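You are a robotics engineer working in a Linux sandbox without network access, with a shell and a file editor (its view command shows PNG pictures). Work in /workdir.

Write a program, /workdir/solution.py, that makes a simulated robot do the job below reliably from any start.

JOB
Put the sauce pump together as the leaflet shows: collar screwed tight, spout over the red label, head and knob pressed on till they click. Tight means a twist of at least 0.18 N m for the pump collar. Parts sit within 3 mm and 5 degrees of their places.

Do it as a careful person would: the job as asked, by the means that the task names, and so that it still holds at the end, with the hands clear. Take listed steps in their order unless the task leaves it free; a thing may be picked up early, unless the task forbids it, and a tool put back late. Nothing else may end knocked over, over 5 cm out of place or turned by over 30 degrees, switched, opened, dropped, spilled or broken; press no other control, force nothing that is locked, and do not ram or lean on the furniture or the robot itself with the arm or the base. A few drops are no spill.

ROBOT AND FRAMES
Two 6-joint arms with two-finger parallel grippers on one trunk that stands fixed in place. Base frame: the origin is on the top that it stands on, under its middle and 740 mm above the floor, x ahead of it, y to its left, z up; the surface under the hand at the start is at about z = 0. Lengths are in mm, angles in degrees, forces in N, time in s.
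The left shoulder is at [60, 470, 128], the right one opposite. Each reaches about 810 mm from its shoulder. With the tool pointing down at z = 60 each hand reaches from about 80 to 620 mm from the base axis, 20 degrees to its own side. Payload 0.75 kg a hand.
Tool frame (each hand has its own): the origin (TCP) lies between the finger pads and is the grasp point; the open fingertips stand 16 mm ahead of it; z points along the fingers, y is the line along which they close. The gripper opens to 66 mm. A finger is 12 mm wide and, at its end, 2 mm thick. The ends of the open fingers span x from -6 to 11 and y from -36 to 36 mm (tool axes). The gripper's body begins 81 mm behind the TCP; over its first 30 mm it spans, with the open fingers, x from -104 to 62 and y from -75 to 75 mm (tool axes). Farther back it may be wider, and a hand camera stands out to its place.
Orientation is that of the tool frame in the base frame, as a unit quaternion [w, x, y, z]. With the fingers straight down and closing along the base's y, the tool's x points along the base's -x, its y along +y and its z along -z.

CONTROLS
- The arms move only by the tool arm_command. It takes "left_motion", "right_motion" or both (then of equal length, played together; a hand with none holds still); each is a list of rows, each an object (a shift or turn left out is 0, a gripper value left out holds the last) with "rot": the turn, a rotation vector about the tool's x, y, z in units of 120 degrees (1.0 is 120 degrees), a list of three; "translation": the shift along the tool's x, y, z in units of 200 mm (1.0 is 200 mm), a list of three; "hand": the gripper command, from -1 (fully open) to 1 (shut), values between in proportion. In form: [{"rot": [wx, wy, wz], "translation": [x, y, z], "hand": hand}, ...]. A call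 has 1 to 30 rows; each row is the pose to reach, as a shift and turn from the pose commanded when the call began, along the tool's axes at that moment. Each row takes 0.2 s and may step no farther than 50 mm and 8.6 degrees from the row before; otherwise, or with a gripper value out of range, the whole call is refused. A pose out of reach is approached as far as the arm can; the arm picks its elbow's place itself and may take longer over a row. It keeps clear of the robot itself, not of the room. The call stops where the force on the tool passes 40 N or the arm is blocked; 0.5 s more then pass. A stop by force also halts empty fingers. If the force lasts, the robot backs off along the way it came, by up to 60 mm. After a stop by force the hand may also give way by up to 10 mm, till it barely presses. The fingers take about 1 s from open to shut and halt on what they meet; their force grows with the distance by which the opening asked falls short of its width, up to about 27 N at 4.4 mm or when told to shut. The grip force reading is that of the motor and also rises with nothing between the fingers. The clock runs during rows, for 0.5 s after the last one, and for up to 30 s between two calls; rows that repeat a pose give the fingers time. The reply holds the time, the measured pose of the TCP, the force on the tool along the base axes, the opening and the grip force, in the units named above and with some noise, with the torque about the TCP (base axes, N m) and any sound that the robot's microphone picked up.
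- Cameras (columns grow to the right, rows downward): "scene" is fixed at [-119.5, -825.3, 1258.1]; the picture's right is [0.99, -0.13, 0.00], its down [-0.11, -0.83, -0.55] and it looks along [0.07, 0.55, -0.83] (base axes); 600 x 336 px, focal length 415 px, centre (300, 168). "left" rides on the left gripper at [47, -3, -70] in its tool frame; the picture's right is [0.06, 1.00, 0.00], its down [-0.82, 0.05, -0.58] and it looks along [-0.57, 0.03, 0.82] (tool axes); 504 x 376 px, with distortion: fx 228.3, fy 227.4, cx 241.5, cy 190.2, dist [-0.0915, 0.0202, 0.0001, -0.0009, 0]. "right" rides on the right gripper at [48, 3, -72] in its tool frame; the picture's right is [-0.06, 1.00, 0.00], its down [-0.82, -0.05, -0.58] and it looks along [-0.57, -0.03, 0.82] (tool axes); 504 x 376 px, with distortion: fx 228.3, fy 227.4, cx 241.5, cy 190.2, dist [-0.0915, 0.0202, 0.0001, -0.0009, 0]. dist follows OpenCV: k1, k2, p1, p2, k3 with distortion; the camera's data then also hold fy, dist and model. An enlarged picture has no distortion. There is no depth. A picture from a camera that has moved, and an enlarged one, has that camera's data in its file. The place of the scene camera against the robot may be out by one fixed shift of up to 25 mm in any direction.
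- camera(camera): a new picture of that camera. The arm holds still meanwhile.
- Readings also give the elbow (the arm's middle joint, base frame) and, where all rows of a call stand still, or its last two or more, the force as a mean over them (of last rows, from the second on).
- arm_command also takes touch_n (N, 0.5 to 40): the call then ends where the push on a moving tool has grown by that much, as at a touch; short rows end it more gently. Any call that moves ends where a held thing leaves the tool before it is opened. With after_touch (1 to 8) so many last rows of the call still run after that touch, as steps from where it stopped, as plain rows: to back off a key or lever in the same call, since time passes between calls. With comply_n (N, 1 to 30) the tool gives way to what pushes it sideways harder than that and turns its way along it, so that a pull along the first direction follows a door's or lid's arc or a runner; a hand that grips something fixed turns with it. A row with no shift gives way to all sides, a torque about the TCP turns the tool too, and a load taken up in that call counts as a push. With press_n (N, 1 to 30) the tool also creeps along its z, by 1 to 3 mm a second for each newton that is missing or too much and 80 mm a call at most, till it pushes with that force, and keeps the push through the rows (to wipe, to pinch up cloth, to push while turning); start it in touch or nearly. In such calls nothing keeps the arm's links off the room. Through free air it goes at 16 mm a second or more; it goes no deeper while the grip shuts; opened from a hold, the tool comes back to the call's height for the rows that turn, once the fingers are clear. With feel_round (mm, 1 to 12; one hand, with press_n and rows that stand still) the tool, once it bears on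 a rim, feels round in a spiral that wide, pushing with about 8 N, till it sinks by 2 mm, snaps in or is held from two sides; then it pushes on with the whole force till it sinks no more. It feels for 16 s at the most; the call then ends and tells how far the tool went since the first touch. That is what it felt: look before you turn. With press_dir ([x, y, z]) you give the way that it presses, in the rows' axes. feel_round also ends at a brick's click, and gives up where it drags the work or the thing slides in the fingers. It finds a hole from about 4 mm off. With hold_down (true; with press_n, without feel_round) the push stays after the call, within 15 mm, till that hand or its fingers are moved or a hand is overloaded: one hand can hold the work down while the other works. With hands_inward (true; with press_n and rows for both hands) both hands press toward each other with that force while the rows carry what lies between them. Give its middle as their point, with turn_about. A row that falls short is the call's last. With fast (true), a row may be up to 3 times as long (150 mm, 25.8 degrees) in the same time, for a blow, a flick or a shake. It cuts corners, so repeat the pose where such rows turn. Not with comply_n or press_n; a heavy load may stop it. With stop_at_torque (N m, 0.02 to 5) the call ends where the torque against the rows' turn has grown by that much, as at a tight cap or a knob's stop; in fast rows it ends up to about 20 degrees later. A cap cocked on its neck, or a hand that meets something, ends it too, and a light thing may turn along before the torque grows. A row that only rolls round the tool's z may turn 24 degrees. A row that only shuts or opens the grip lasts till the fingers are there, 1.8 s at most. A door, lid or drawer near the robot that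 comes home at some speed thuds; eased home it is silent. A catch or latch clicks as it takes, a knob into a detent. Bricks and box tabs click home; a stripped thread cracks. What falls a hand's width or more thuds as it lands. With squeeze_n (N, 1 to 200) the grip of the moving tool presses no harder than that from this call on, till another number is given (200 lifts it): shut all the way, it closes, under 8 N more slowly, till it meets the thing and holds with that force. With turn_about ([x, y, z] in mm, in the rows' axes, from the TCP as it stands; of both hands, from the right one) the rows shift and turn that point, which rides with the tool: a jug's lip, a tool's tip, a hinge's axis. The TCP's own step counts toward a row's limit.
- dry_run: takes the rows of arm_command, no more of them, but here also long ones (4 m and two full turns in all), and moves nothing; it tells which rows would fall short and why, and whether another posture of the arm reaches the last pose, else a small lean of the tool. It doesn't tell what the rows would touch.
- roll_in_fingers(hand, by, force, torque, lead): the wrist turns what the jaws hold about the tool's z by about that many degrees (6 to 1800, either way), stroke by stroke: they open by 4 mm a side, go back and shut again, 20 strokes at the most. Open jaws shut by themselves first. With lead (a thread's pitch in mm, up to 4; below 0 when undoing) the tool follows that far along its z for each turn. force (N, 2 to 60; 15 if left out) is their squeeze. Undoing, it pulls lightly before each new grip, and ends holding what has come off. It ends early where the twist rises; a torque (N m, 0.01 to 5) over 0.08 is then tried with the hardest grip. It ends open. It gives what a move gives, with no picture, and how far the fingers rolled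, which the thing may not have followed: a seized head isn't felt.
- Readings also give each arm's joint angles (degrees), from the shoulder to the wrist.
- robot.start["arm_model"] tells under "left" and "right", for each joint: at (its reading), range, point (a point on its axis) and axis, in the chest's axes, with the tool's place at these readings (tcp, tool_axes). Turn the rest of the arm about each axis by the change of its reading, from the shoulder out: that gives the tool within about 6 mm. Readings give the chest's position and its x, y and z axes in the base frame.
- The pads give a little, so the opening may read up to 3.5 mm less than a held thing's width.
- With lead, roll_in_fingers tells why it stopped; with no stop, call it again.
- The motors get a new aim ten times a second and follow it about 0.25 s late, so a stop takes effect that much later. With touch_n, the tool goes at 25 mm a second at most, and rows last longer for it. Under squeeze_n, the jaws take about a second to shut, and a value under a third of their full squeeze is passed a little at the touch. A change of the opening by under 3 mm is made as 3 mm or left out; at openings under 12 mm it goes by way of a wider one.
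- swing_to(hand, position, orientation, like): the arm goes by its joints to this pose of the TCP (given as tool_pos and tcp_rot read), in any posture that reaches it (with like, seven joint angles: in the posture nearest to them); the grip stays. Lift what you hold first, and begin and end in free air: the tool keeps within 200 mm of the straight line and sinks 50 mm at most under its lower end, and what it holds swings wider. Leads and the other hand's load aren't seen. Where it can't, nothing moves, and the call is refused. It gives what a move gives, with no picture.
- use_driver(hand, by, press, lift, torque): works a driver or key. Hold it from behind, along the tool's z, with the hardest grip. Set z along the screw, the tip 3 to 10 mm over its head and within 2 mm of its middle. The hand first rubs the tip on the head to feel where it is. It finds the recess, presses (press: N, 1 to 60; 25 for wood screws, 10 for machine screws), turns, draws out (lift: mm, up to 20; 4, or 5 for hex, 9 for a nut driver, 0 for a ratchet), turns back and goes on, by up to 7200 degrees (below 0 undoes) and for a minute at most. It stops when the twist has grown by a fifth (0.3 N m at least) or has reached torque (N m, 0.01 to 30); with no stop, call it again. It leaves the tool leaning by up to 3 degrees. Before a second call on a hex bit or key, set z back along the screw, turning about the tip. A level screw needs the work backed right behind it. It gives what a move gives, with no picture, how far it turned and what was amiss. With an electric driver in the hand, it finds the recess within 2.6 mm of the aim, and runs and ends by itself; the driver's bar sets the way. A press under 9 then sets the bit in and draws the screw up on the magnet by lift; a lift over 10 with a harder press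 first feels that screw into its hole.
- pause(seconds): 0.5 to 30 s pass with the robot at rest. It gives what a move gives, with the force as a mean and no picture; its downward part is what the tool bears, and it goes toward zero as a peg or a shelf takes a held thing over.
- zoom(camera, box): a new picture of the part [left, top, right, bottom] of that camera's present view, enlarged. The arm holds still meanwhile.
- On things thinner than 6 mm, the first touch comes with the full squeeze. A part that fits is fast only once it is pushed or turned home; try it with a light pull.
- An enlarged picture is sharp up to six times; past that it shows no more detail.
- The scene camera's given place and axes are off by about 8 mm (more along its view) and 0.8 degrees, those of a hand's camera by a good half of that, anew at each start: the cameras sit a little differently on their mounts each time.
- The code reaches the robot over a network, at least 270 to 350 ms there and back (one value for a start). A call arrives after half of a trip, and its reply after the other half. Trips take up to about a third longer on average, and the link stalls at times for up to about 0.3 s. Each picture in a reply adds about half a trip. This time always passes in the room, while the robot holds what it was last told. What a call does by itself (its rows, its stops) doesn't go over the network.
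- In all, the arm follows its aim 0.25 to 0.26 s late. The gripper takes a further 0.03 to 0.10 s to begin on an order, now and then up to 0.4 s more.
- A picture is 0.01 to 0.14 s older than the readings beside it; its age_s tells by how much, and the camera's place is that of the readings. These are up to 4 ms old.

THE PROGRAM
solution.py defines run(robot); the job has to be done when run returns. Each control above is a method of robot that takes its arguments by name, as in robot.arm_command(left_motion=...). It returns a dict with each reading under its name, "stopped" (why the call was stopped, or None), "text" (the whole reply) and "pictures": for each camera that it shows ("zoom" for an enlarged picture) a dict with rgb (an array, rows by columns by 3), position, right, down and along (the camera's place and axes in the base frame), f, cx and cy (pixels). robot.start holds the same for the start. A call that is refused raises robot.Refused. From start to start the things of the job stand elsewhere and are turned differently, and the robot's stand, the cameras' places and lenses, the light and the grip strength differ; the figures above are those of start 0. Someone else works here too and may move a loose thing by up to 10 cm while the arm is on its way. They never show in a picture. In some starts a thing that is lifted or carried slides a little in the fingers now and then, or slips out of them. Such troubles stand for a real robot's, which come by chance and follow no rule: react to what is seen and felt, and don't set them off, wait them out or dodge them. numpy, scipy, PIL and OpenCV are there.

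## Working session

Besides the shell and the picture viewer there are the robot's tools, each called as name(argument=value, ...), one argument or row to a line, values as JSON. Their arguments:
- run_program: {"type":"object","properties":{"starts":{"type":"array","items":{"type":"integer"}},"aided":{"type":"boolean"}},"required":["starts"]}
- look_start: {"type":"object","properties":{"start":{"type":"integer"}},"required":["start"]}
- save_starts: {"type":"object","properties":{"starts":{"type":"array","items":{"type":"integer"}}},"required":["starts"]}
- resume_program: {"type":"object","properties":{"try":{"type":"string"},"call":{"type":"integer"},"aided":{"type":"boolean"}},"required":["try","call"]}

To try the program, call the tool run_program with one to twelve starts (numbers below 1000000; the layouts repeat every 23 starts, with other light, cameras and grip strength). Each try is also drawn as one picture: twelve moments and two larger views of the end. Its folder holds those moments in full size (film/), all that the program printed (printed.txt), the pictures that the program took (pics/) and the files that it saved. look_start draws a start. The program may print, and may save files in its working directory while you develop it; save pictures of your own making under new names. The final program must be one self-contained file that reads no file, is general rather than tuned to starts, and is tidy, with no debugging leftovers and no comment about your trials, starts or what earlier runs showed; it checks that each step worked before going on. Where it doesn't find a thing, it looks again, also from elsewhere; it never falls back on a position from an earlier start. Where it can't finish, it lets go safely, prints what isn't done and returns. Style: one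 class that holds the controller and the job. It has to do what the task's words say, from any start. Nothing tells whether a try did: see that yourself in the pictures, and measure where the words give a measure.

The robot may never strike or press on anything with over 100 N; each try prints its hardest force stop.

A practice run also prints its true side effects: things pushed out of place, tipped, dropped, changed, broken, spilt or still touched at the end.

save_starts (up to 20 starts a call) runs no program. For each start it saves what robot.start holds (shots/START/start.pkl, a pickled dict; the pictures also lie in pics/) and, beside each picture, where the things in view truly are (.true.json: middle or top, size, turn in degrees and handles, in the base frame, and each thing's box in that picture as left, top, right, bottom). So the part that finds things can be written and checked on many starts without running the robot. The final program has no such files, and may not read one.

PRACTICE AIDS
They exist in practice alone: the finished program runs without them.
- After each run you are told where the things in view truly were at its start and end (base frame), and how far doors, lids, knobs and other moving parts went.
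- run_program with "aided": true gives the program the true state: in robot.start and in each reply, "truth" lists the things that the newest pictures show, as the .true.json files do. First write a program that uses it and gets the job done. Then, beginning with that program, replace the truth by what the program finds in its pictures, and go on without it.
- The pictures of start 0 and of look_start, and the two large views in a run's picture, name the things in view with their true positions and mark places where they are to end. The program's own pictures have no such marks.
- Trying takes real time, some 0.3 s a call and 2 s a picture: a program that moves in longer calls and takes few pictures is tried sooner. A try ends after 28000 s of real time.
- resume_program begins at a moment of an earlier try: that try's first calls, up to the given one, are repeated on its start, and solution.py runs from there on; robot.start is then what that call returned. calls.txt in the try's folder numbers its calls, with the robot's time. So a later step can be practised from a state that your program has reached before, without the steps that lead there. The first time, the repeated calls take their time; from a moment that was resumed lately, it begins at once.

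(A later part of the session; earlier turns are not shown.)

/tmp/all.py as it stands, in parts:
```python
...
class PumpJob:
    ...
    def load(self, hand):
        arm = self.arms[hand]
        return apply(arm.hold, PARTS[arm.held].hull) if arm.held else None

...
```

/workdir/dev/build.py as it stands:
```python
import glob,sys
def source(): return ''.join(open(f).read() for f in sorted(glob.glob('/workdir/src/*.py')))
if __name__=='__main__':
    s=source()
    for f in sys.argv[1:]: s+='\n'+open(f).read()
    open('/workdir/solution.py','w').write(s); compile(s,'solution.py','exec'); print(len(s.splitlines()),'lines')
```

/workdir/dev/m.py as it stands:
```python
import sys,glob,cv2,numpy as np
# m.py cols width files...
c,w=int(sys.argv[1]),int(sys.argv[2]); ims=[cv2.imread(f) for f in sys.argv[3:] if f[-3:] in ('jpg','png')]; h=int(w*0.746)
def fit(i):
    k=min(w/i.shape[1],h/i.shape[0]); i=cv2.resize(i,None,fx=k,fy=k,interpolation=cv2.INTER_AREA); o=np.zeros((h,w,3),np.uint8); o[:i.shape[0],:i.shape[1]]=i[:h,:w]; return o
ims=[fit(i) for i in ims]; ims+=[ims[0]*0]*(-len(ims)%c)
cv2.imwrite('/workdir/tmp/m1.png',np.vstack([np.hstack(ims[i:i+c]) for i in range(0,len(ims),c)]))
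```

```bash
cd /workdir; cat dev/lib.py; grep -n "grip spring" -A12 runs/025_start0/log.txt | cut -c1-200; grep -n "grip piston" -A22 runs/025_start13/log.txt | cut -c1-200
```

```text
import glob,pickle,sys; sys.path.insert(0,"/workdir/dev")
import build; _s=build.source().replace("open('log.txt', 'w', buffering=1)",'sys.stdout'); open('/tmp/all.py','w').write(_s); exec(compile(_s,'/tmp/all.py','exec'))
sys.path.insert(0,'/workdir'); from tools_mont import mont
np.set_printoptions(precision=2,suppress=True,linewidth=160)
def picpose(p):
    T=np.eye(4); R=np.array([p['right'],p['down'],p['along']]).T; u,_,v=np.linalg.svd(R); T[:3,:3]=u@v; T[:3,3]=p['position']; return T
def viewof(p): return make_view(p,picpose(p))
def draw(view,items,k=1,dots=False):
    im=cv2.resize(view.rgb[...,::-1].copy(),None,fx=k,fy=k,interpolation=cv2.INTER_CUBIC)
    for shape,T,col in items:
        e=edges_seen(view,shape,T,pitch=5)
        for p,a in zip(e.pixels,e.along):
            p=(p+0.5)*k-0.5
            cv2.line(im,tuple(((p-a)*16).astype(int)),tuple(((p+a)*16).astype(int)),col,1,cv2.LINE_AA,4)
    return im
def readpose(r,h):
    q=r[h+'_tcp_rot']; T=np.eye(4); T[:3,:3]=Rotation.from_quat([*q[1:],q[0]]).as_matrix(); T[:3,3]=r[h+'_tool_pos']; return T
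def truthpose(t,foot=True):
    return shift([*t['centre'][:2],t['foot_top_z'][0] if foot else t['centre'][2]])@turn(Z*t['yaw'])
def unslim(d):
    v=make_view(dict(rgb=d['rgb'],f=d['f'],cx=d['cx'],cy=d['cy']),d['pose']); v.camera=d['camera']; v.tool=d.get('tool')
    if v.tool is not None: v.screens=[(fingers(d.get('gap',66)),v.tool)]
    return v
TRUE={'crock':'sauce crock','lid':'crock lid','cylinder':'pump cylinder','ball':'valve ball','spring':'pump spring','piston':'pump piston','ring':'portion ring','collar':'pump collar','head':'spout head','knob':'pump knob','board':'blue peg board'}
def offline(path):
    J=PumpJob.__new__(PumpJob); d,truth,n=pickle.load(open(path,'rb')); J.__dict__.update(d); J.truth=truth
    for a in J.arms.values(): a.q=HOME.copy(); a.gap=66
    return J
201:grip spring right (0, 54, 0) 44 0.47
202-  fit 361 spring right 0.66/0.66 406 moved [-6.  -3.2 -0.1  9.7 -0.2 -3.3] tilt 17.0 vs truth [ 126.7 -195.8  132. ] 90
203-  fit 363 spring right 0.44/0.44 388 moved [-0.7  1.3 -1.8  8.8 -2.  -0.7] tilt 22.6 vs truth [ 126.1 -194.5  130.3] 90
204-CRASH n run
205-    self.fit_in(name)
206-    ~~~~~~~~~~~^^^^^^
207-  File "solution.py", line 1788, in fit_in
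208-    self.put(holders[0] if holders else self.fetch(name))
209-                                        ~~~~~~~~~~^^^^^^
210-  File "solution.py", line 1578, in fetch
211-    self.take(name, grip)
212-    ~~~~~~~~~^^^^^^^^^^^^
213-  File "solution.py", line 1556, in take
237:grip piston right (15, 64, 0) 34 0.85
238-  fit 386 piston right 0.78/0.78 182 moved [ 2.2  0.6  0.3  0.   0.  -0. ] tilt 0.1 vs truth [-5.6  0.8  0.3] 0
239-  fit 388 piston right 0.75/0.75 183 moved [-0.1  0.4  0.4  0.1  0.  -0. ] tilt 0.2 vs truth [-5.7  1.2  0.8] 0
240-at grip [-0.16  0.59 -0.26  0.28  0.08 -0.44]
241-gap 12.5 14 28.4
242-  fit 396 piston right 0.74/0.74 153 moved [-0.1 -0.2  0.4 -0.1  0.3 -0.1] tilt 0.5 vs truth [-6.3  1.3  1.4] 0
243-CRASH ^^^^^^^^^^^^^^^^^^^^^^
244-  File "solution.py", line 1609, in put
245-    T = self.offer(hand)
246-  File "solution.py", line 1593, in offer
247-    self.go(hand, self.outlook(hand, thing.mate, over(clear)))
248-    ~~~~~~~^^^^^^^^^^^^^^^^^^^^^^^^^^^^^^^^^^^^^^^^^^^^^^^^^^^
249-  File "solution.py", line 1001, in go
250-    self.travel(hand, readings_for(self.arms[hand], T))
251-    ~~~~~~~~~~~^^^^^^^^^^^^^^^^^^^^^^^^^^^^^^^^^^^^^^^^
252-  File "solution.py", line 992, in travel
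253-    if not self.follow(hand, best):
254-           ~~~~~~~~~~~^^^^^^^^^^^^
255-  File "solution.py", line 900, in follow
256-    return self.play(hand, aims + aims[-1:] * 2 + [self.aim_for(hand, path[-1], 0)], **options)
257-           ~~~~~~~~~^^^^^^^^^^^^^^^^^^^^^^^^^^^^^^^^^^^^^^^^^^^^^^^^^^^^^^^^^^^^^^^^^^^^^^^^^^^
258-  File "solution.py", line 885, in play
259-    if self.command(hand, rows, **options)['stopped']:
```

```bash
cd /workdir; sed -n 150,203p runs/025_start0/log.txt | cut -c1-170; ls runs/025_start0/fits | grep spring | grep jpg
```

```text
  st h115 263 lag [-0.3 -1.2  0.5 -0.3  0.4  0.1] F [1.4, -7.7, 1.9] M [0.14, 0.02, -0.06] gap 37.0  []
  st h109 264 lag [-0.6 -0.1  0.8 -0.1  0.3 -0.1] F [0.5, -3.6, 1.0] M [0.07, 0.02, -0.01] gap 37.0  []
  st h103 265 lag [ 0.7 -0.8  1.7 -0.3  0.4  0.4] F [0.6, -0.7, -0.3] M [0.01, 0.08, -0.04] gap 37.0  []
  st h97 266 lag [ 0.7 -0.3  1.5  0.1  0.1  0.4] F [1.7, 0.1, -2.2] M [-0.03, 0.07, -0.05] gap 37.0  []
  st h91 267 lag [0.4 0.6 0.5 0.1 0.1 0.4] F [0.3, -0.3, -1.3] M [-0.14, -0.01, -0.04] gap 37.0  []
  st h76 268 lag [-0.2  1.2  0.6  0.   0.3  0.1] F [-2.2, 0.3, -1.6] M [-0.02, -0.01, 0.09] gap 37.0  []
  st h61 269 lag [-1.4  0.4  1.4 -0.2  0.2 -0.1] F [-1.3, 2.4, -1.7] M [-0.26, -0.09, 0.06] gap 37.0  []
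  st h46 270 lag [-0.1  0.1  1.5 -0.   0.   0.1] F [0.2, 0.3, -1.5] M [-0.06, -0.03, 0.05] gap 37.0  []
  st h31 271 lag [-0.   0.5  0.3 -0.   0.2  0.1] F [0.3, 0.0, -2.4] M [-0.03, -0.04, 0.06] gap 37.0  []
  st h16 272 lag [ 0.5  0.8  0.6 -0.1  0.3  0.3] F [1.3, 1.2, -0.7] M [0.04, 0.04, -0.06] gap 37.0  []
  st h10 273 lag [-0.1  0.2  2.4 -0.2  0.1  0.2] F [1.0, -2.1, -0.8] M [0.0, -0.06, 0.15] gap 37.0  []
  st h4 274 lag [ 0.4 -0.   1.  -0.1  0.3  0.3] F [1.5, -0.3, -1.4] M [-0.05, -0.06, 0.04] gap 37.0  []
  st h-2 275 lag [ 0.9 -0.3  3.4 -0.5  0.1  0.3] F [1.6, -1.5, 1.3] M [-0.04, -0.13, 0.02] gap 37.0  []
  st h-4 276 lag [ 0.4 -0.   5.2 -0.6  0.5  0.2] F [-0.7, 2.2, 1.9] M [-0.06, 0.11, 0.06] gap 37.0  []
  fit 277 cylinder left 0.65/0.65 32 moved [-0.  -0.1 -0.2 -0.2  0.  -0. ] tilt 1.0 vs truth [ 2.2 -0.5  0. ] 1
  fit 283 lid left 0.79/0.79 353 moved [ 0.4 -0.4  0.5 -0.1  0.2  0.1] tilt 0.2 vs truth [2.8 1.  0. ] 0
  fit 284 cylinder left 0.80/0.80 119 moved [-0.2 -0.5  0.3  0.3 -0.1 -0. ] tilt 0.4 vs truth [2.6 1.5 0.3] 0
inspect cylinder [-0.1 -0.2  0.3] 0.4
cpu 117 mem 644
STATE 284_cylinder call 284
  TRUE cylinder ([114.0, -114.0, 87.0], [23.0, 151.0], 5.0, 0)
  TRUE crock ([114.0, -112.0, 60.0], [0.0, 120.0], -146.0, 0)
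grip ball left (30, 10, 0) 35 0.79
  fit 287 ball left 0.60/0.60 120 moved [ 0.1  0.3  0.2 -0.   0.   0. ] tilt 0.0 vs truth [ 2.3  1.3 -0.4] 0
  fit 289 ball left 0.60/0.60 152 moved [ 0.2  1.   0.  -0.  -0.   0. ] tilt 0.0 vs truth [ 2.5  2.3 -0.4] 0
at grip [-0.95  0.34  0.2   0.03  0.19  0.24]
gap 13.2 15 26.9
  fit 295 ball left 0.42/0.42 156 moved [ 0.5  0.3  0.2 -0.  -0.   0. ] tilt 0.2 vs truth [2.4 1.3 0.5] 10
  fit 297 ball left 0.35/0.35 163 moved [-0. -0. -0. -0.  0.  0.] tilt 0.4 vs truth [2.7 0.4 0.3] 10
  fit 298 cylinder left 0.80/0.80 89 moved [ 0.1 -0.7  0.  -0.   0.  -0. ] tilt 0.0 vs truth [2.9 1.3 0. ] 0
  fit 300 ball left 0.36/0.36 163 moved [-0.   0.2  0.   0.  -0.   0. ] tilt 0.2 vs truth [ 3.4 -0.2  0.6] 10
  fit 308 ball left 0.38/0.38 163 moved [ 0.  -0.1 -0.  -0.  -0.   0. ] tilt 0.2 vs truth [2.7 0.4 1.1] 10
  st h115 309 lag [-0.9  2.2 -3.5  0.5  0.  -0. ] F [0.8, -4.6, 0.4] M [0.13, 0.01, 0.03] gap 13.2  []
  fit 310 ball left 0.39/0.39 163 moved [-0.   0.2  0.1 -0.  -0.   0. ] tilt 0.5 vs truth [3.  0.8 0.5] 10
  fit 317 cylinder left 0.90/0.90 144 moved [ 1.   1.6 -0.4  0.  -0.   0. ] tilt 0.0 vs truth [ 2.9  0.9 -0.4] 0
  fit 318 ball left 0.37/0.37 96 moved [-0.1 -0.1  1.   0.   0.  -0. ] tilt 0.0 vs truth [2.8 0.8 1. ] 14
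cpu 120 mem 644
STATE 318_ball call 318
  TRUE ball ([115.0, -112.0, 42.0], [32.0, 51.0], 76.0, 14)
  TRUE crock ([114.0, -112.0, 60.0], [0.0, 120.0], -146.0, 0)
  fit 338 spring scene 0.41/0.41 386 moved [ 2.3 -1.8 -0.4  4.5 -5.8  0.2] tilt 7.3 vs truth [  15.2 -386.6   18.6] 90
  fit 339 spring scene 0.18/0.18 280 moved [-0.8 -0.3 -0.   0.  -0.  -0.7] tilt 90.0 vs truth [404.8 348.3  -0.6] 90
  fit 340 spring scene 0.22/0.22 388 moved [ 4.7  5.1  0.4  2.7 -5.6  0.3] tilt 6.2 vs truth [  14.9 -404.1   19.4] 90
  fit 341 spring scene 0.21/0.21 306 moved [-1.2 -1.2 -0.1  0.  -0.   0. ] tilt 90.0 vs truth [313.3 254.2  -0.7] 90
  fit 342 spring scene 0.30/0.30 396 moved [-0.9  9.8 -0.3 14.6  1.1 -0.2] tilt 14.6 vs truth [-125.7 -509.7   18.7] 90
  fit 343 spring scene 0.16/0.16 299 moved [ 0.8 -0.   0.  -0.   0.  -0.1] tilt 90.0 vs truth [352.2 248.8  -0.5] 90
  fit 347 spring right 0.04/0.04 617 moved [-0.6 -0.9  0.   0.   0.   0.1] tilt 7.3 vs truth [  14.6 -387.5   18.7] 90
  fit 350 spring right 0.11/0.11 620 moved [-10.1   4.7   0.2  -8.2  -2.3   0.1] tilt 6.6 vs truth [-135.8 -504.9   18.9] 90
  fit 354 spring right 0.57/0.57 595 moved [ 2.8  2.2 -5.4  2.1 -3.2  0. ] tilt 3.8 vs truth [ 133.3 -191.4  136.6] 90
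  fit 355 spring right 0.05/0.05 539 moved [-2.8 -0.5  0.   0.  -0.  -0.6] tilt 90.0 vs truth [ 179.7 -296.7   -0.5] 90
  fit 358 spring right 0.55/0.55 400 moved [-0.6 -1.2 -4.5 -1.2 16.5  0.2] tilt 13.3 vs truth [ 132.7 -192.6  132.1] 90
grip spring right (0, 54, 0) 44 0.47
  fit 361 spring right 0.66/0.66 406 moved [-6.  -3.2 -0.1  9.7 -0.2 -3.3] tilt 17.0 vs truth [ 126.7 -195.8  132. ] 90
  fit 363 spring right 0.44/0.44 388 moved [-0.7  1.3 -1.8  8.8 -2.  -0.7] tilt 22.6 vs truth [ 126.1 -194.5  130.3] 90
0079_017_spring.jpg
0080_018_spring.jpg
0081_019_spring.jpg
0082_020_spring.jpg
0083_021_spring.jpg
0084_022_spring.jpg
0094_029_spring.jpg
0100_030_spring.jpg
0101_031_spring.jpg
0109_034_spring.jpg
0110_035_spring.jpg
0114_036_spring.jpg
0117_037_spring.jpg
0121_038_spring.jpg
0122_039_spring.jpg
0126_040_spring.jpg
0127_041_spring.jpg
0134_042_spring.jpg
0135_043_spring.jpg
0139_044_spring.jpg
0140_045_spring.jpg
0144_046_spring.jpg
0151_047_spring.jpg
0152_048_spring.jpg
0155_049_spring.jpg
0161_050_spring.jpg
0167_051_spring.jpg
0168_052_spring.jpg
0172_053_spring.jpg
0173_054_spring.jpg
0177_055_spring.jpg
0178_056_spring.jpg
0185_057_spring.jpg
0186_058_spring.jpg
0192_059_spring.jpg
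0193_060_spring.jpg
0199_061_spring.jpg
0203_062_spring.jpg
0204_063_spring.jpg
0338_094_spring.jpg
0339_095_spring.jpg
0340_096_spring.jpg
0341_097_spring.jpg
0342_098_spring.jpg
0343_099_spring.jpg
0347_100_spring.jpg
0350_101_spring.jpg
0354_102_spring.jpg
0355_103_spring.jpg
0358_104_spring.jpg
0361_105_spring.jpg
0363_106_spring.jpg
```

```bash
cd /workdir; f=runs/025_start0/fits; python3 dev/m.py 4 400 $f/0079*.jpg $f/0338*.jpg $f/0354*.jpg $f/0358*.jpg $f/0361*.jpg $f/0363*.jpg start0/pics/000_scene.png $f/0094*.jpg; grep "ERR\|^off" runs/025_start0/log.txt; grep "spring" runs/025_start0/log.txt | head -42 | cut -c1-150
```

```text
off [1.42 0.06 0.  ] yaw -0.3895317642447935
  ERR board [205.0, 120.0, 27.0] 0 [ 0.6  0.8 -0.5] 0
  ERR lid [-242.0, -268.0, 23.0] 0 [-0.9  0.2 -0.5] 0
  ERR cylinder [64.0, 287.0, 64.0] 0 [-0.3  1.3 -0. ] 0
  ERR ball [240.0, 59.0, 16.0] 0 [ 0.8  0.9 -0.6] 0
  ERR spring [-13.0, 82.0, 12.0] 90 None 
  ERR piston [-49.0, -65.0, 43.0] 0 [0.1 0.9 0. ] 0
  ERR collar [-192.0, -436.0, 19.0] 12 [-1.4 -1.4 -6. ] 0
  ERR ring [182.0, 74.0, 15.0] 0 [ 0.5  1.  -0.1] 0
  ERR head [266.0, 127.0, 28.0] 0 [ 1.6  0.9 -0.6] 0
  ERR knob [-68.0, -168.0, 9.0] 0 [ 0.5  0.7 -0. ] 0
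  fit 79 spring scene 0.31/0.31 386 moved [ 0.9  0.7 -0.2  3.4 -5.  -0. ] tilt 6.1 vs truth [ -43.  -386.9   18.8] 90
  fit 80 spring scene 0.16/0.16 277 moved [ 0.8  0.   0.   0.  -0.   0.1] tilt 90.0 vs truth [348.5 344.2  -0.5] 90
  fit 81 spring scene 0.13/0.13 317 moved [ 1.1  1.   0.1  0.   0.  -0.6] tilt 90.0 vs truth [-101.8  166.1   -0.5] 90
  fit 82 spring scene 0.19/0.19 304 moved [ 0.3 -0.5 -0.  -0.   0.   0.4] tilt 90.0 vs truth [215.9 311.9  -0.6] 90
  fit 83 spring scene 0.19/0.19 319 moved [ 0.9 -0.8 -0.1  0.   0.  -1.4] tilt 90.0 vs truth [-267.3  227.8   -0.6] 90
  fit 84 spring scene 0.22/0.22 406 moved [-1.8 -2.9 -0.1  0.   0.   0. ] tilt 0.0 vs truth [-183.5 -526.4   18.9] 90
  fit 94 spring right 0.04/0.04 629 moved [ 5.1 -3.7 -0.1  0.   0.   0.2] tilt 6.1 vs truth [ -37.9 -390.6   18.7] 90
  fit 100 spring left 0.11/0.11 624 moved [ 1.3  2.4 -0.1 -0.  -0.  -1.9] tilt 90.0 vs truth [ -7.  -12.2  -0.7] 90
  fit 101 spring left 0.21/0.21 733 moved [-10.3   0.2  -0.1  15.3   8.9  -1.5] tilt 17.7 vs truth [23.9  9.7 18.9] 90
  fit 109 spring left 0.67/0.00 170 moved [-8.9  4.7  1.5  1.7  1.4  4.3] tilt 92.2 vs truth [58.2 -1.6  9. ] 90
  fit 110 spring left 0.68/0.39 555 moved [-4.   3.2 -1.9  5.3 23.   0.4] tilt 23.6 vs truth [146.6 -10.3  25.1] 90
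  fit 114 spring left 0.45/0.45 671 moved [ 2.3  0.  -0.   0.  -0.   0.4] tilt 90.0 vs truth [ 1.7  1.  -0.6] 90
  fit 117 spring left 0.07/0.07 631 moved [-6.7  1.3  0.3 -0.   0.  -2.3] tilt 90.0 vs truth [52.   6.3 -0.3] 90
  fit 121 spring left 0.12/0.12 615 moved [ 5.1  0.2 -0.   0.   0.  -0. ] tilt 90.0 vs truth [308.2 232.3  -0.6] 90
  fit 122 spring left 0.11/0.09 663 moved [-0.4  3.8 -0.1  0.  -0.   0. ] tilt 0.0 vs truth [143.7  29.8  26.9] 90
  fit 126 spring left 0.80/0.00 86 moved [ 7.  19.1  0.1 -1.2 -0.4 -4.6] tilt 89.2 vs truth [-94.6 264.3  -0.4] 90
  fit 127 spring left 0.09/0.09 509 moved [ 0.8 -1.  -0.1  0.   0.   0. ] tilt 0.0 vs truth [-82.9 238.3  18.9] 90
  fit 134 spring right 0.75/0.00 141 moved [  8.9 -18.9   0.2  -2.6  -1.4   0.1] tilt 3.0 vs truth [ 156.9 -419.1   19.2] 90
  fit 135 spring right 0.06/0.06 583 moved [-1.1 -0.7  0.1  0.  -0.  -1.5] tilt 90.0 vs truth [ 155.6 -399.7   -0.5] 90
  fit 139 spring right 0.07/0.07 563 moved [ 0.5 -1.5 -0.1  0.   0.  -1.3] tilt 90.0 vs truth [350.   -4.5  -0.7] 90
  fit 140 spring right 0.07/0.07 654 moved [ 4.  -5.2 -1.9 -5.5 -7.8  0.2] tilt 9.6 vs truth [348.   10.1  25.1] 90
  fit 144 spring right 0.10/0.10 747 moved [-7.9  3.1  1.8  0.4 -3.2  1.6] tilt 93.2 vs truth [ -44.3 -398.3    1.3] 90
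  fit 151 spring left 0.44/0.44 745 moved [-14.    3.5  -0.9  16.6   3.2  -2.3] tilt 16.9 vs truth [446.4 251.   18.1] 90
  fit 152 spring left 0.10/0.10 580 moved [-3.6  6.5  0.1  0.   0.  -0.5] tilt 90.0 vs truth [436.4 255.6  -0.4] 90
  fit 155 spring left 0.07/0.07 626 moved [-0.1  3.  -0.1  0.  -0.  -0.1] tilt 16.9 vs truth [446.3 254.1  18. ] 90
  fit 161 spring right 0.20/0.20 384 moved [ 8.8 -8.5 -4.5 -7.4 -8.2  2.3] tilt 101.1 vs truth [-87.2 -92.9  -5. ] 90
  fit 167 spring left 0.08/0.08 720 moved [ 1.9  1.7 -0.1 -0.   0.   0.8] tilt 90.0 vs truth [293.  255.5  -0.6] 90
  fit 168 spring left 0.21/0.21 829 moved [  0.8  -6.1  -0.7 -10.1   7.8  -0.4] tilt 12.8 vs truth [285.8 336.8  18.3] 90
  fit 172 spring left 0.23/0.23 763 moved [-2.7  0.1  0.3 -0.   0.  -2.1] tilt 90.0 vs truth [-236.2  199.2   -0.2] 90
  fit 173 spring left 0.18/0.18 733 moved [ 0.1  4.4  0.  -0.  -0.  -0. ] tilt 0.0 vs truth [-290.6  173.7   19. ] 90
  fit 177 spring left 0.08/0.08 759 moved [13.2 13.9 -2.   5.9  0.4  0.8] tilt 5.9 vs truth [-84.  318.2  17. ] 90
  fit 178 spring left 0.06/0.06 622 moved [-1.5  2.2  0.1  0.  -0.   2.1] tilt 90.0 vs truth [-98.9 298.7  -0.5] 90
  fit 185 spring right 0.75/0.00 112 moved [ 10.6 -18.4  -0.2  -3.2  -0.5  -0.2] tilt 3.3 vs truth [-273.2 -415.3   26.8] 90
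  fit 186 spring right 0.09/0.09 497 moved [ 2.   1.9 -0.2 -0.   0.  -0.9] tilt 90.0 vs truth [-313.2 -410.5    7.3] 90
  fit 192 spring left 0.29/0.29 794 moved [-2.   7.1 -0.8  5.7 14.2  0.7] tilt 15.3 vs truth [340.8 380.   18.2] 90
  fit 193 spring left 0.10/0.10 674 moved [-0.3  1.  -0.   0.   0.  -0.6] tilt 90.0 vs truth [420.5 271.2  -0.6] 90
  fit 199 spring right 0.04/0.04 610 moved [-3.3  0.9  0.3  0.  -0.   0.5] tilt 90.0 vs truth [ -98.1 -444.1   -0.3] 90
  fit 203 spring right 0.33/0.26 283 moved [-3.3  2.8  0.2  0.  -0.  -1.9] tilt 90.0 vs truth [-319.9 -421.7   -0.3] 90
  fit 204 spring right 0.12/0.12 707 moved [ 6.3 10.1 -2.4 -6.7  4.1  0. ] tilt 7.8 vs truth [-127.5 -518.8   16.6] 90
  ERR spring [-13.0, 82.0, 12.0] 90 None 
  fit 338 spring scene 0.41/0.41 386 moved [ 2.3 -1.8 -0.4  4.5 -5.8  0.2] tilt 7.3 vs truth [  15.2 -386.6   18.6] 90
  fit 339 spring scene 0.18/0.18 280 moved [-0.8 -0.3 -0.   0.  -0.  -0.7] tilt 90.0 vs truth [404.8 348.3  -0.6] 90
```

View /workdir/tmp/m1.png

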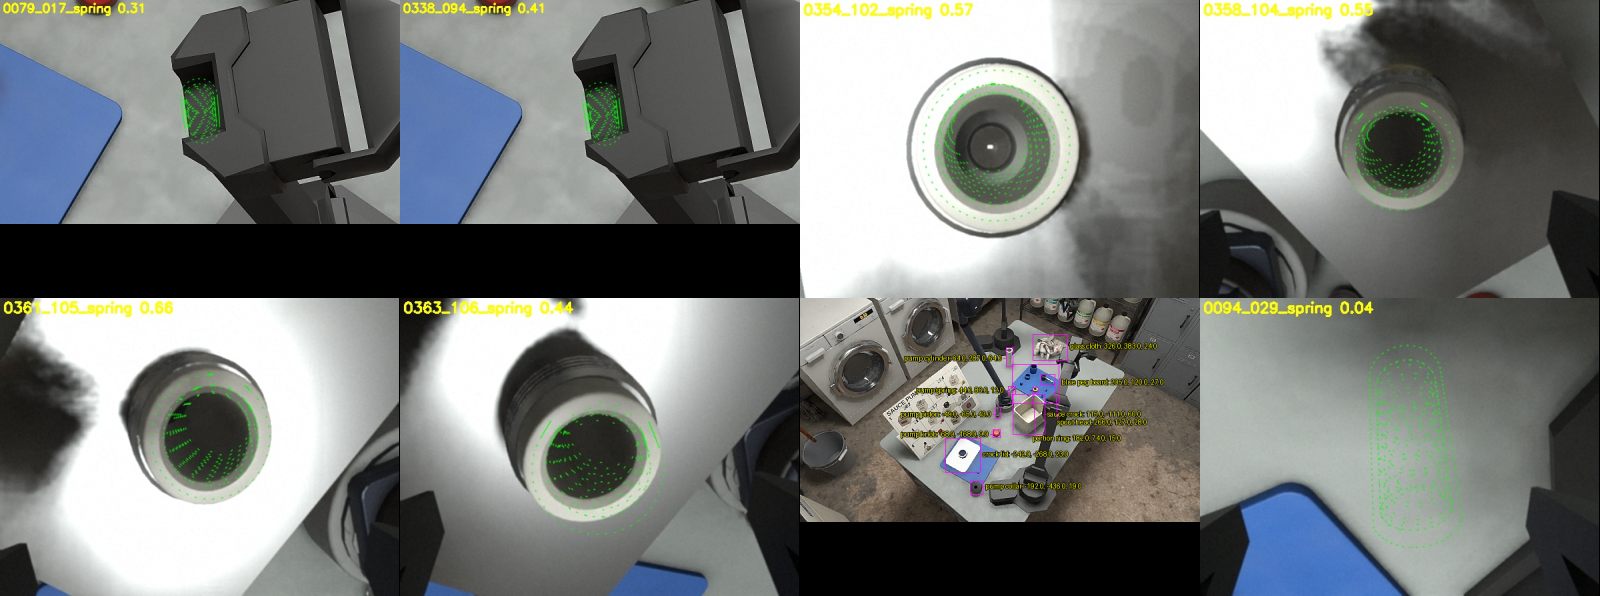

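```bash
cd /workdir; cat > tmp/g1.py <<'E'
import pickle,glob,sys
for run in sys.argv[2:]:
    calls={l.split()[0]:l.split()[1] for l in open(f'runs/{run}/calls.txt') if l[0].isdigit()}
    last=None
    for f in sorted(glob.glob(f'runs/{run}/fits/*_{sys.argv[1]}.pkl')):
        t=pickle.load(open(f,'rb'))[-1]; n=f.split('/')[-1][:4]
        s=t and (t['centre'],t['yaw'],t['tilt'])
        if s!=last: print(run,n,calls.get(str(int(n))),s)
        last=s
E
python3 tmp/g1.py spring 025_start0 025_start13; ls runs/025_start0; cat runs/025_start0/*.txt | grep -i "truly\|pushed" | head
```

```text
025_start0 0079 190.5 ([44.0, 86.0, 12.0], 130.0, 90)
025_start0 0117 255.8 ([-13.0, 82.0, 12.0], -103.0, 90)
025_start13 0076 177.5 ([327.0, 30.0, 12.0], -136.0, 90)
025_start13 0357 722.3 ([326.0, 29.0, 64.0], -135.0, 90)
025_start13 0360 732.7 ([152.0, -21.0, 201.0], 59.0, 1)
025_start13 0363 736.2 ([161.0, 3.0, 203.0], 59.0, 0)
025_start13 0365 739.1 ([160.0, 1.0, 188.0], 58.0, 0)
025_start13 0374 755.6 ([161.0, 1.0, 138.0], 58.0, 0)
025_start13 0382 773.4 ([160.0, 2.0, 90.0], 61.0, 0)
calls.txt
film
film.png
fits
log.txt
pics
printed.txt
solution.py
state_204_found.pkl
state_239_lid.pkl
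state_284_cylinder.pkl
state_318_ball.pkl
state_crash.pkl
```

```bash
cd /workdir; for s in 5 12 13 0; do echo == $s; grep "grip lid" -A40 runs/025_start$s/log.txt | grep -v "^cpu\|STATE" | grep "fit.*crock\|TROUBLE\| st \|inspect" | head -18| cut -c1-150; done; ls runs/025_start{5,12,13,0}/fits/0[123]*crock.jpg
```

```text
== 5
  fit 196 crock right 0.80/0.80 80 moved [-0.7  0.2  0.1 -0.   0.  -0.1] tilt 0.1 vs truth [-1.1 -0.1  0.1] 0
  st h5 204 lag [-0.4 -0.5 -0.   0.1 -0.1  0. ] F [-1.6, -5.7, -4.2] M [0.02, 0.01, -0.02] gap 43.5  []
  st h-1 205 lag [ 0.5  0.6  2.1  0.5  0.  -0. ] F [-0.6, 1.8, 1.0] M [-0.18, -0.01, 0.06] gap 43.5  []
  st h-4 206 lag [ 0.3  0.6  4.9  0.7 -0.2 -0. ] F [-1.5, -1.6, -0.7] M [0.05, 0.12, 0.0] gap 43.5  []
  fit 213 crock right 0.00/0.00 0 moved [0. 0. 0. 0. 0. 0.] tilt 0.0 vs truth [-1.  -0.1  0. ] 0
TROUBLE the crock is not where it was
  fit 228 crock right 0.74/0.74 68 moved [-0.7 -0.5  0.1  0.1 -0.  -0. ] tilt 0.1 vs truth [-1.8 -0.6  0.1] 0
inspect lid [0.6 0.5 0.5] 0.2
== 12
  fit 255 crock right 0.73/0.00 59 moved [-1.6 -0.4  0.1  0.  -0.   0.2] tilt 0.0 vs truth [2.7 0.6 0.1] 0
  st h5 266 lag [ 0.2  2.7  0.4  0.6 -0.1  0.2] F [1.2, 4.7, -1.0] M [-0.08, -0.01, 0.0] gap 43.6  []
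  st h-1 270 lag [-0.5  2.2  5.5  1.  -0.1 -0. ] F [0.4, 0.9, 0.7] M [-0.17, -0.09, -0.01] gap 43.6  []
  st h-4 274 lag [-0.8  1.3  8.2  1.2 -0.3 -0. ] F [-2.9, -10.8, -3.2] M [0.11, -0.02, -0.04] gap 43.6  []
  fit 281 crock right 0.00/0.00 0 moved [0. 0. 0. 0. 0. 0.] tilt 0.0 vs truth [2.7 0.6 0. ] 0
TROUBLE the crock is not where it was
  fit 296 crock left 0.75/0.74 54 moved [ 0.4 -1.1  0.1 -0.   0.1  0.2] tilt 0.1 vs truth [ 3.1 -0.5  0.1] 0
inspect lid [2.6 2.2 4.1] 3.4
TROUBLE no hand reaches the lid
  fit 303 crock left 0.75/0.75 63 moved [-0.3  0.1 -0.   0.  -0.1 -0.1] tilt 0.1 vs truth [ 2.8 -0.3 -0. ] 0
inspect lid [3.  2.7 4.1] 3.5
TROUBLE no hand reaches the lid
== 13
  fit 199 crock right 0.76/0.76 56 moved [ 0.   0.9  0.   0.   0.  -0.2] tilt 0.0 vs truth [-6.5  1.5  0. ] 0
  st h5 204 lag [ 0.3 -0.6 -2.  -0.1 -0.2 -0. ] F [0.3, -1.0, -2.8] M [0.0, 0.09, 0.08] gap 43.7  []
  st h-1 205 lag [ 0.2  0.3  2.5  0.4 -0.2  0.1] F [-1.0, -5.7, -2.6] M [0.15, -0.12, 0.01] gap 43.7  []
  st h-4 206 lag [ 0.2  0.3  5.4  0.5 -0.1  0.1] F [1.0, 1.1, 5.0] M [-0.33, -0.04, 0.05] gap 43.7  []
  fit 213 crock right 0.00/0.00 0 moved [ 0.  0.  0.  0.  0. -0.] tilt 0.0 vs truth [-6.4  1.5  0. ] 0
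TROUBLE the crock is not where it was
  fit 228 crock right 0.77/0.77 51 moved [-0.6 -0.8  0.  -0.1 -0.   0.1] tilt 0.1 vs truth [-7.1  0.8  0. ] 0
inspect lid [0.2 0.7 0.9] 0.3
== 0
  fit 218 crock right 0.76/0.00 87 moved [ 0.2 -1.6 -0.5 -0.1  0.1 -0.4] tilt 0.1 vs truth [ 1.6 -1.6 -0.5] 0
  st h5 229 lag [-0.2  0.7  0.1  0.1  0.   0.1] F [0.0, -1.7, -4.7] M [0.08, -0.02, 0.02] gap 43.6  []
  st h-1 230 lag [-0.   1.   1.5  0.4  0.1  0.1] F [-0.2, 0.8, -1.8] M [-0.02, -0.02, 0.02] gap 43.6  []
  st h-4 231 lag [-0.   1.1  4.1  0.5 -0.   0.1] F [1.6, 5.3, 4.1] M [-0.37, -0.06, -0.01] gap 43.6  []
  fit 238 crock right 0.74/0.74 66 moved [-0.7  1.2  0.1  0.1  0.   0. ] tilt 0.1 vs truth [ 1.  -0.4  0.1] 0
inspect lid [ 0.3 -0.5 -0.3] 0.3
  st h115 263 lag [-0.3 -1.2  0.5 -0.3  0.4  0.1] F [1.4, -7.7, 1.9] M [0.14, 0.02, -0.06] gap 37.0  []
  st h109 264 lag [-0.6 -0.1  0.8 -0.1  0.3 -0.1] F [0.5, -3.6, 1.0] M [0.07, 0.02, -0.01] gap 37.0  []
  st h103 265 lag [ 0.7 -0.8  1.7 -0.3  0.4  0.4] F [0.6, -0.7, -0.3] M [0.01, 0.08, -0.04] gap 37.0  []
  st h97 266 lag [ 0.7 -0.3  1.5  0.1  0.1  0.4] F [1.7, 0.1, -2.2] M [-0.03, 0.07, -0.05] gap 37.0  []
  st h91 267 lag [0.4 0.6 0.5 0.1 0.1 0.4] F [0.3, -0.3, -1.3] M [-0.14, -0.01, -0.04] gap 37.0  []
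  st h76 268 lag [-0.2  1.2  0.6  0.   0.3  0.1] F [-2.2, 0.3, -1.6] M [-0.02, -0.01, 0.09] gap 37.0  []
  st h61 269 lag [-1.4  0.4  1.4 -0.2  0.2 -0.1] F [-1.3, 2.4, -1.7] M [-0.26, -0.09, 0.06] gap 37.0  []
  st h46 270 lag [-0.1  0.1  1.5 -0.   0.   0.1] F [0.2, 0.3, -1.5] M [-0.06, -0.03, 0.05] gap 37.0  []
  st h31 271 lag [-0.   0.5  0.3 -0.   0.2  0.1] F [0.3, 0.0, -2.4] M [-0.03, -0.04, 0.06] gap 37.0  []
  st h16 272 lag [ 0.5  0.8  0.6 -0.1  0.3  0.3] F [1.3, 1.2, -0.7] M [0.04, 0.04, -0.06] gap 37.0  []
runs/025_start0/fits/0218_068_crock.jpg
runs/025_start0/fits/0238_072_crock.jpg
runs/025_start12/fits/0255_094_crock.jpg
runs/025_start12/fits/0281_098_crock.jpg
runs/025_start12/fits/0296_108_crock.jpg
runs/025_start12/fits/0303_111_crock.jpg
runs/025_start12/fits/0310_114_crock.jpg
runs/025_start12/fits/0317_117_crock.jpg
runs/025_start12/fits/0325_120_crock.jpg
runs/025_start13/fits/0199_061_crock.jpg
runs/025_start13/fits/0213_065_crock.jpg
runs/025_start13/fits/0228_075_crock.jpg
runs/025_start5/fits/0196_046_crock.jpg
runs/025_start5/fits/0213_050_crock.jpg
runs/025_start5/fits/0228_060_crock.jpg
```

```bash
cd /workdir; grep "grip ring" -A62 runs/025_start5/log.txt | grep -v "^cpu" | cut -c1-150
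```

```text
grip ring left (-30, 10.5, 0) 48 0.64
  fit 486 ring left 0.79/0.55 259 moved [ 0.6  0.2 -0.2 -0.   0.  -0. ] tilt 0.0 vs truth [-2.   0.6 -0.3] 0
  fit 488 ring left 0.84/0.59 302 moved [ 0.3 -0.4  0.1 -0.  -0.   0. ] tilt 0.1 vs truth [-1.6  0.3 -0.2] 0
at grip [-1.16  0.75 -0.92 -0.26 -0.07 -0.05]
gap 26.9 28 29.9
  fit 494 ring left 0.82/0.66 280 moved [-0.   0.1  0.6  0.5  1.1  0.1] tilt 1.4 vs truth [-1.7  1.1  0.3] 0
  fit 496 ring left 0.79/0.69 272 moved [ 0.   0.   0.   0.1 -0.   0. ] tilt 0.1 vs truth [-0.4  0.5  0.6] 1
  fit 497 piston left 0.62/0.62 89 moved [-0.7  1.5  0.2 -0.  -0.   0. ] tilt 0.1 vs truth [-0.1  0.8  0.2] 0
  fit 499 ring left 0.79/0.70 272 moved [ 0.  -0.   0.1 -0.1 -0.1 -0. ] tilt 0.3 vs truth [-0.4  0.8  0.4] 1
  fit 505 ring left 0.80/0.68 272 moved [-0.  -0.  -0.1 -0.1 -0.1 -0.1] tilt 0.2 vs truth [-0.9  0.  -0.2] 1
  st h43 506 lag [ 0.6 -0.4  1.  -0.4 -0.3 -0.2] F [4.8, -8.9, 3.3] M [0.07, 0.02, -0.05] gap 26.9  []
  st h37 507 lag [-0.4  1.2  1.  -0.  -0.1 -0.3] F [1.2, -1.8, -0.4] M [0.09, -0.01, -0.06] gap 26.9  []
  st h31 508 lag [-0.2  0.8 -2.   0.4  0.1 -0.1] F [-1.6, 3.5, -2.4] M [-0.03, 0.08, 0.01] gap 26.9  []
  st h25 512 lag [ 0.1  1.   3.6 -0.4 -0.1 -0.4] F [-2.4, 3.9, -3.0] M [-0.21, -0.06, 0.04] gap 26.9  []
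  st h19 516 lag [-0.3  0.9  8.5 -0.8 -0.2 -0.3] F [-3.3, 7.0, -0.6] M [-0.1, 0.05, -0.06] gap 26.9  []
  fit 517 ring left 0.86/0.73 252 moved [ 0.2  0.1  0.1  0.6 -1.6  0.1] tilt 1.9 vs truth [-0.3  0.7  0.6] 1
  fit 523 lid left 0.90/0.90 137 moved [-0.1 -0.4  0.8 -0.  -0.1 -0.1] tilt 0.1 vs truth [-0.2  0.4  0.3] 0
  fit 524 ring left 0.71/0.71 345 moved [ 0.2  0.9 26.9 -0.5 -1.3 -0. ] tilt 1.4 vs truth [ 0.   0.3 -0.1] 1
  fit 525 ring left 0.72/0.72 340 moved [ 0.2  0.9 20.  -0.5 -1.4  0. ] tilt 1.5 vs truth [-0.1  0.3 -0.1] 1
  fit 526 ring left 0.72/0.72 332 moved [ 0.1  0.9 13.1 -0.4 -1.4 -0. ] tilt 1.5 vs truth [-0.1  0.3 -0.1] 1
  fit 527 ring left 0.74/0.74 317 moved [ 0.1  0.9  6.  -0.1 -0.3 -0. ] tilt 0.3 vs truth [-0.1  0.3 -0.3] 1
  fit 528 ring left 0.75/0.75 307 moved [-0.   0.9 -0.7 -0.1 -0.2 -0. ] tilt 0.2 vs truth [-0.3  0.3 -0. ] 1
inspect ring [-0.   0.9 27. ] 0.2
  fit 531 ring left 0.76/0.76 254 moved [ 0.3  0.7  0.  -0.  -0.1 -0. ] tilt 0.1 vs truth [0.1 0.2 0. ] 1
  st press 24 534 lag [-0.2 -0.1  4.8 -0.8 -0.2 -0.2] F [-1.0, 4.5, -0.5] M [-0.11, -0.14, 0.03] gap 20.2  []
  st press 21 535 lag [-0.3 -0.1  7.3 -1.1 -0.2 -0.2] F [-1.6, 6.7, -0.2] M [-0.02, -0.14, -0.01] gap 20.2  []
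  st press 18 536 lag [ 0.2 -0.9  8.3 -1.3 -0.3  0. ] F [3.0, -8.7, 10.4] M [0.18, -0.08, 0.01] gap 20.2  []
  st press 15 537 lag [ 0.  -0.3  9.9 -1.5 -0.5 -0. ] F [-2.4, 9.0, 1.9] M [-0.11, -0.09, -0.04] gap 20.2  []
  st press 12 538 lag [ 0.  -0.7 12.9 -1.8 -0.5 -0. ] F [0.5, 3.4, 7.0] M [0.11, 0.01, -0.07] gap 20.2  []
  fit 542 lid left 0.93/0.93 115 moved [-0.1 -0.2  0.7 -0.  -0.   0. ] tilt 0.1 vs truth [0.  1.  0.2] 0
  fit 543 ring left 0.68/0.68 324 moved [ 0.1 -0.4 22.3 -1.  -0.1  0. ] tilt 1.0 vs truth [ 0.1  0.6 -0.7] 1
  fit 544 ring left 0.69/0.69 317 moved [ 0.1 -0.4 16.1 -1.  -0.1 -0. ] tilt 1.0 vs truth [ 0.1  0.6 -0.7] 1
  fit 545 ring left 0.72/0.72 304 moved [ 0.1 -0.3  9.7 -0.3 -0.  -0. ] tilt 0.3 vs truth [ 0.1  0.7 -0.8] 1
  fit 546 ring left 0.74/0.74 295 moved [ 0.1 -0.1  3.8 -0.2 -0.   0. ] tilt 0.2 vs truth [ 0.1  0.9 -0.6] 1
  fit 547 ring left 0.75/0.75 288 moved [ 0.   0.1 -2.1 -0.1 -0.   0. ] tilt 0.1 vs truth [ 0.1  1.1 -0.3] 1
inspect ring [ 0.1  0.1 22.7] 0.1
TROUBLE the ring is not home
STATE 547_trouble call 547
  fit 552 lid left 0.94/0.94 95 moved [ 0.4 -0.8  0.5 -0.1 -0.   0.1] tilt 0.1 vs truth [0.4 0.2 0. ] 0
  fit 553 ring left 0.72/0.72 255 moved [ 0.  -0.7 22.8 -1.3 -0.4  0. ] tilt 1.4 vs truth [ 0.4 -0.5 -0.2] 1
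  fit 554 ring left 0.74/0.74 286 moved [ 0.  -0.8 15.1 -1.1 -0.4 -0. ] tilt 1.2 vs truth [ 0.4 -0.6 -0.3] 1
  fit 555 ring left 0.77/0.77 281 moved [-0.  -0.3  8.1 -0.4 -0.1 -0. ] tilt 0.5 vs truth [ 0.4 -0.1  0.2] 1
  fit 556 ring left 0.75/0.75 281 moved [-0.  -0.1  0.7 -0.3 -0.1  0. ] tilt 0.4 vs truth [0.4 0.1 0.4] 1
inspect ring [-0.  -0.3 23.2] 0.5
  fit 559 ring left 0.72/0.72 245 moved [-0.2  0.5 -0.2 -0.1  0.  -0. ] tilt 0.1 vs truth [0.1 0.7 0. ] 1
  st press 20 565 lag [ 0.8 -1.6  4.7 -0.8 -0.4  0.1] F [2.8, -6.7, 5.5] M [0.06, 0.01, -0.05] gap 20.7  []
  st press 17 566 lag [ 0.7 -1.4  7.5 -1.1 -0.4 -0.1] F [0.5, -1.8, 6.2] M [-0.07, -0.15, 0.05] gap 20.7  []
  st press 14 567 lag [ 0.5 -0.6 10.6 -1.4 -0.5  0. ] F [-3.0, 8.6, 1.2] M [-0.16, -0.04, 0.02] gap 20.9  []
  st press 11 568 lag [ 0.7 -0.9 13.5 -1.9 -0.7  0. ] F [-0.5, 2.3, 6.4] M [0.07, -0.01, -0.01] gap 20.9  []
  fit 572 lid left 0.90/0.90 117 moved [-0.6 -0.4  0.7 -0.1 -0.   0. ] tilt 0.1 vs truth [-0.4  0.3  0.2] 0
  fit 573 ring left 0.69/0.69 325 moved [ 0.6  0.3 22.2 -1.6 -0.5  0. ] tilt 1.6 vs truth [ 0.2  0.6 -0.8] 2
  fit 574 ring left 0.70/0.70 319 moved [ 0.6  0.4 15.9 -1.7 -0.2  0. ] tilt 1.7 vs truth [ 0.2  0.7 -1. ] 2
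  fit 575 ring left 0.71/0.71 305 moved [ 0.6  0.5  9.6 -1.6 -0.2  0. ] tilt 1.6 vs truth [ 0.2  0.8 -1. ] 2
  fit 576 ring left 0.72/0.72 296 moved [ 0.6  0.6  3.1 -0.3  0.  -0. ] tilt 0.3 vs truth [ 0.2  0.9 -1.3] 2
  fit 577 ring left 0.73/0.73 280 moved [ 0.5  0.6 -2.7 -0.3 -0.  -0. ] tilt 0.3 vs truth [ 0.1  0.9 -1. ] 2
inspect ring [ 0.5  0.5 22. ] 0.3
TROUBLE the ring is not home
STATE 577_trouble call 577
  fit 582 lid left 0.94/0.94 128 moved [ 0.7  0.1  0.9  0.  -0.  -0. ] tilt 0.0 vs truth [0.3 0.4 0.4] 0
  fit 583 ring left 0.70/0.70 322 moved [-0.  -0.1 22.1 -1.7 -0.3 -0. ] tilt 1.7 vs truth [ 0.2  0.2 -0.9] 2
  fit 584 ring left 0.70/0.70 314 moved [-0.  -0.1 14.7 -1.6 -0.4 -0. ] tilt 1.7 vs truth [ 0.2  0.3 -0.9] 2
```

```bash
cd /workdir; head -60 runs/025_start12/log.txt | cut -c1-190; grep "ERR\|^off" runs/025_start12/log.txt
```

```text
  fit 6 board scene 0.82/0.82 475 moved [-14.3  -0.4 -17.9   0.1  -0.9  -0.1] tilt 0.9 vs truth [-10.9 -11.  -18.4] 0
  fit 7 board scene 0.26/0.26 468 moved [ 2.6 -6.2 -3.2  0.1 -0.4  1.1] tilt 0.4 vs truth [21.2 -8.3 -3.7] 0
  fit 8 board scene 0.22/0.10 285 moved [-4.4 -1.9 -2.  -0.1 -0.  -0.8] tilt 0.1 vs truth [ 81.9 113.1  -2.5] 0
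board [0.39 0.2  0.17 0.17] [0.82 0.26 0.1 ]
  fit 9 mat scene 0.83/0.83 413 moved [-26.9 -10.2 -22.7   0.   -0.7   0. ] tilt 0.7
  fit 10 mat scene 0.83/0.83 413 moved [-26.9 -11.  -22.6   0.   -0.7   0.8] tilt 0.7
  fit 11 mat scene 0.29/0.28 419 moved [-0.4 -0.5 -0.5 -0.4 -1.9  0.1] tilt 1.9
mat [0.5  0.48 0.23 0.21] [0.83 0.83 0.28]
  fit 12 crock scene 0.57/0.57 380 moved [-10.8  -2.9  -7.4   0.2   1.2   2.2] tilt 1.2 vs truth [ 4.5 -8.1 -7.4] 0
  fit 13 crock scene 0.39/0.35 395 moved [ 0.9 -3.8 -4.4  0.2  0.9  2.3] tilt 0.9 vs truth [-174.6 -158.7   -4.4] 0
  fit 14 crock scene 0.32/0.32 243 moved [ 3.8  0.2  0.9  0.2  0.1 -1.6] tilt 0.2 vs truth [253.6 363.3   0.9] 0
crock [0.28 0.26 0.22 0.19] [0.57 0.35 0.32]
left [('board', 0.69, 252), ('crock', 0.45, 87)]
left [('board', 0.69, 255), ('crock', 0.48, 154)]
left [('board', 0.73, 254), ('crock', 0.62, 134)]
left [('board', 0.73, 253), ('crock', 0.54, 97)]
left [('board', 0.75, 312), ('crock', 0.42, 82)]
left [('board', 0.75, 277), ('crock', 0.62, 100)]
left [('board', 0.71, 270), ('crock', 0.72, 138)]
left [('board', 0.7, 290), ('crock', 0.56, 91)]
right [('board', 0.48, 125), ('mat', 0.94, 83)]
right [('board', 0.64, 186), ('mat', 0.9, 57), ('crock', 0.44, 215)]
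right [('mat', 0.9, 141)]
right [('board', 0.61, 65), ('crock', 0.62, 169)]
right [('mat', 0.88, 124), ('crock', 0.57, 74)]
right [('mat', 0.92, 98)]
right [('board', 0.66, 70), ('crock', 0.57, 198)]
right [('board', 0.67, 272), ('crock', 0.59, 137)]
adjust [ 3.9  1.2 10.7  1.4  1.9  1.   2.1  1.2  2.6  0.5  1.7  2.3  1.2  1.   2.2  0.6  3.5  1.6  0.8  2.9  1.1  1.9  1.7  5.3  1.9  1.7  6.1  3.5  2.8  1.3  3.6  7.2  1.8
  3.8] 
 [ 0.3  0.2 -0.4  0.2 -0.7 -0.9  0.  -0.3 -0.2  0.1  0.2 -0.  -0.3 -0.4  0.1  0.5 -0.4 -0.   0.   0.2  0.   0.2 -0.   0.2 -0.2 -0.4 -0.2 -0.   0.3  1.  -0.   0.2 -0.1
  0.1  0.6 -0.   0.2  0.5  0.4  0.   0.8 -0.  -0.5  2.6 -0.6  0.3  0.   0.3  1.7 -0.6  0.6 -0.   0.9 -1.8  0.   0.1 -0.3 -0.5  0.1 -0.3 -0.1  0.1 -0. ]
left [('board', 0.69, 252), ('crock', 0.66, 84)]
left [('board', 0.69, 255), ('crock', 0.68, 152)]
left [('board', 0.73, 254), ('crock', 0.63, 134)]
left [('board', 0.73, 253), ('crock', 0.52, 97)]
left [('board', 0.75, 312), ('crock', 0.41, 82)]
left [('board', 0.75, 277), ('crock', 0.61, 100)]
left [('board', 0.71, 270), ('crock', 0.72, 138)]
left [('board', 0.7, 290), ('crock', 0.56, 91)]
right [('board', 0.58, 131), ('mat', 0.94, 83), ('crock', 0.5, 196)]
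right [('board', 0.62, 187), ('mat', 0.9, 55), ('crock', 0.49, 214)]
right [('mat', 0.9, 141)]
right [('board', 0.61, 68), ('crock', 0.57, 171)]
right [('mat', 0.88, 124), ('crock', 0.45, 79)]
right [('mat', 0.92, 98)]
right [('board', 0.79, 67), ('crock', 0.68, 197)]
right [('board', 0.67, 281), ('crock', 0.78, 139)]
adjust [ 2.7  1.  11.8  1.7  3.2  1.3  3.4  1.1  2.   0.8  1.4  2.6  2.1  1.   1.8  0.7  3.3  1.8  2.1  1.2  1.2  2.8  1.2  0.9  3.5  1.5  0.9  1.4  2.2  0.8  1.4  0.8  4.7
  1.9  2.5] 
 [ 0.2  0.2 -0.3  0.2 -0.7 -0.9  0.   0.1 -0.2 -0.  -0.1  0.  -0.3  0.2  0.2  0.6 -0.7 -0.   0.   0.8 -0.3  0.3  0.1  0.3 -0.3 -0.2 -0.1 -0.   0.2  0.9  0.  -0.7 -0.2
 -0.7 -0.6 -0.   0.2 -0.2  0.6 -0.4  2.6 -0.   0.   1.3  0.7  0.2 -0.2  0.3  1.8 -0.4  0.6 -0.1  0.9 -1.7  0.   0.1  0.   0.   0.   0.   0.   0.   0.1]
label [0.28 0.  ]
  fit 70 knob scene 0.73/0.73 136 moved [ 0.5 -0.1 -0.1  0.  -0.1 -0. ] tilt 0.1 vs truth [-0.2 -1.9 -0.1] 0
  fit 71 ring scene 0.77/0.67 133 moved [ 0.9  0.6 -0.1 -0.   0.  -0. ] tilt 0.0 vs truth [ 4.4 -1.5 -0.1] 0
  fit 72 collar scene 0.81/0.81 178 moved [ 0.4 -0.1 -0.1  0.  -0.   0. ] tilt 0.0 vs truth [-2.5 -0.  -0.1] 0
  fit 73 lid scene 0.84/0.84 504 moved [ 0.6 -0.5  0.2 -0.1  0.5 -0.6] tilt 0.5 vs truth [-2.3  2.9 -0.3] 0
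  fit 74 cylinder scene 0.14/0.14 225 moved [ 2.2  0.5 -0.1 -0.   0.  -2.7] tilt 88.3 vs truth [-22.6 456.9   0.1] 88
  fit 75 cylinder scene 0.80/0.80 313 moved [ 0.1 -0.1  0.1  0.1  0.1  0.2] tilt 88.4 vs truth [ 3.6 -2.   0.3] 88
  fit 76 head scene 0.17/0.11 194 moved [ 5.7 -1.3 -1.1 -3.   0.8 -3.6] tilt 89.4 vs truth [ 62.1 206.8 -18.5] 0
off [4.37 1.03 0.  ] yaw -1.547528545838162
  ERR board [284.0, 186.0, 27.0] 0 [ 0.4 -3.8 -0.5] 0
  ERR lid [-132.0, -192.0, 23.0] 0 [-6.7  1.9 -0.3] 1
  ERR cylinder [364.0, 10.0, 17.0] 88 [-0.8 -3.   0.3] 88
  ERR ball [360.0, 158.0, 16.0] 33 None 
  ERR spring [376.0, 316.0, 31.0] 0 None 
  ERR piston [63.0, 108.0, 43.0] 0 [-1.4  0.3 -0.1] 1
  ERR collar [117.0, -321.0, 13.0] 0 [-6.9 -1.  -0.1] 0
  ERR ring [239.0, 144.0, 15.0] 0 [-0.  -2.6 -0.1] 0
  ERR head [346.0, 190.0, 28.0] 0 [ 0.7 -4.7 -0.8] 0
  ERR knob [272.0, -155.0, 9.0] 0 [-4.6 -2.9 -0.1] 0
```

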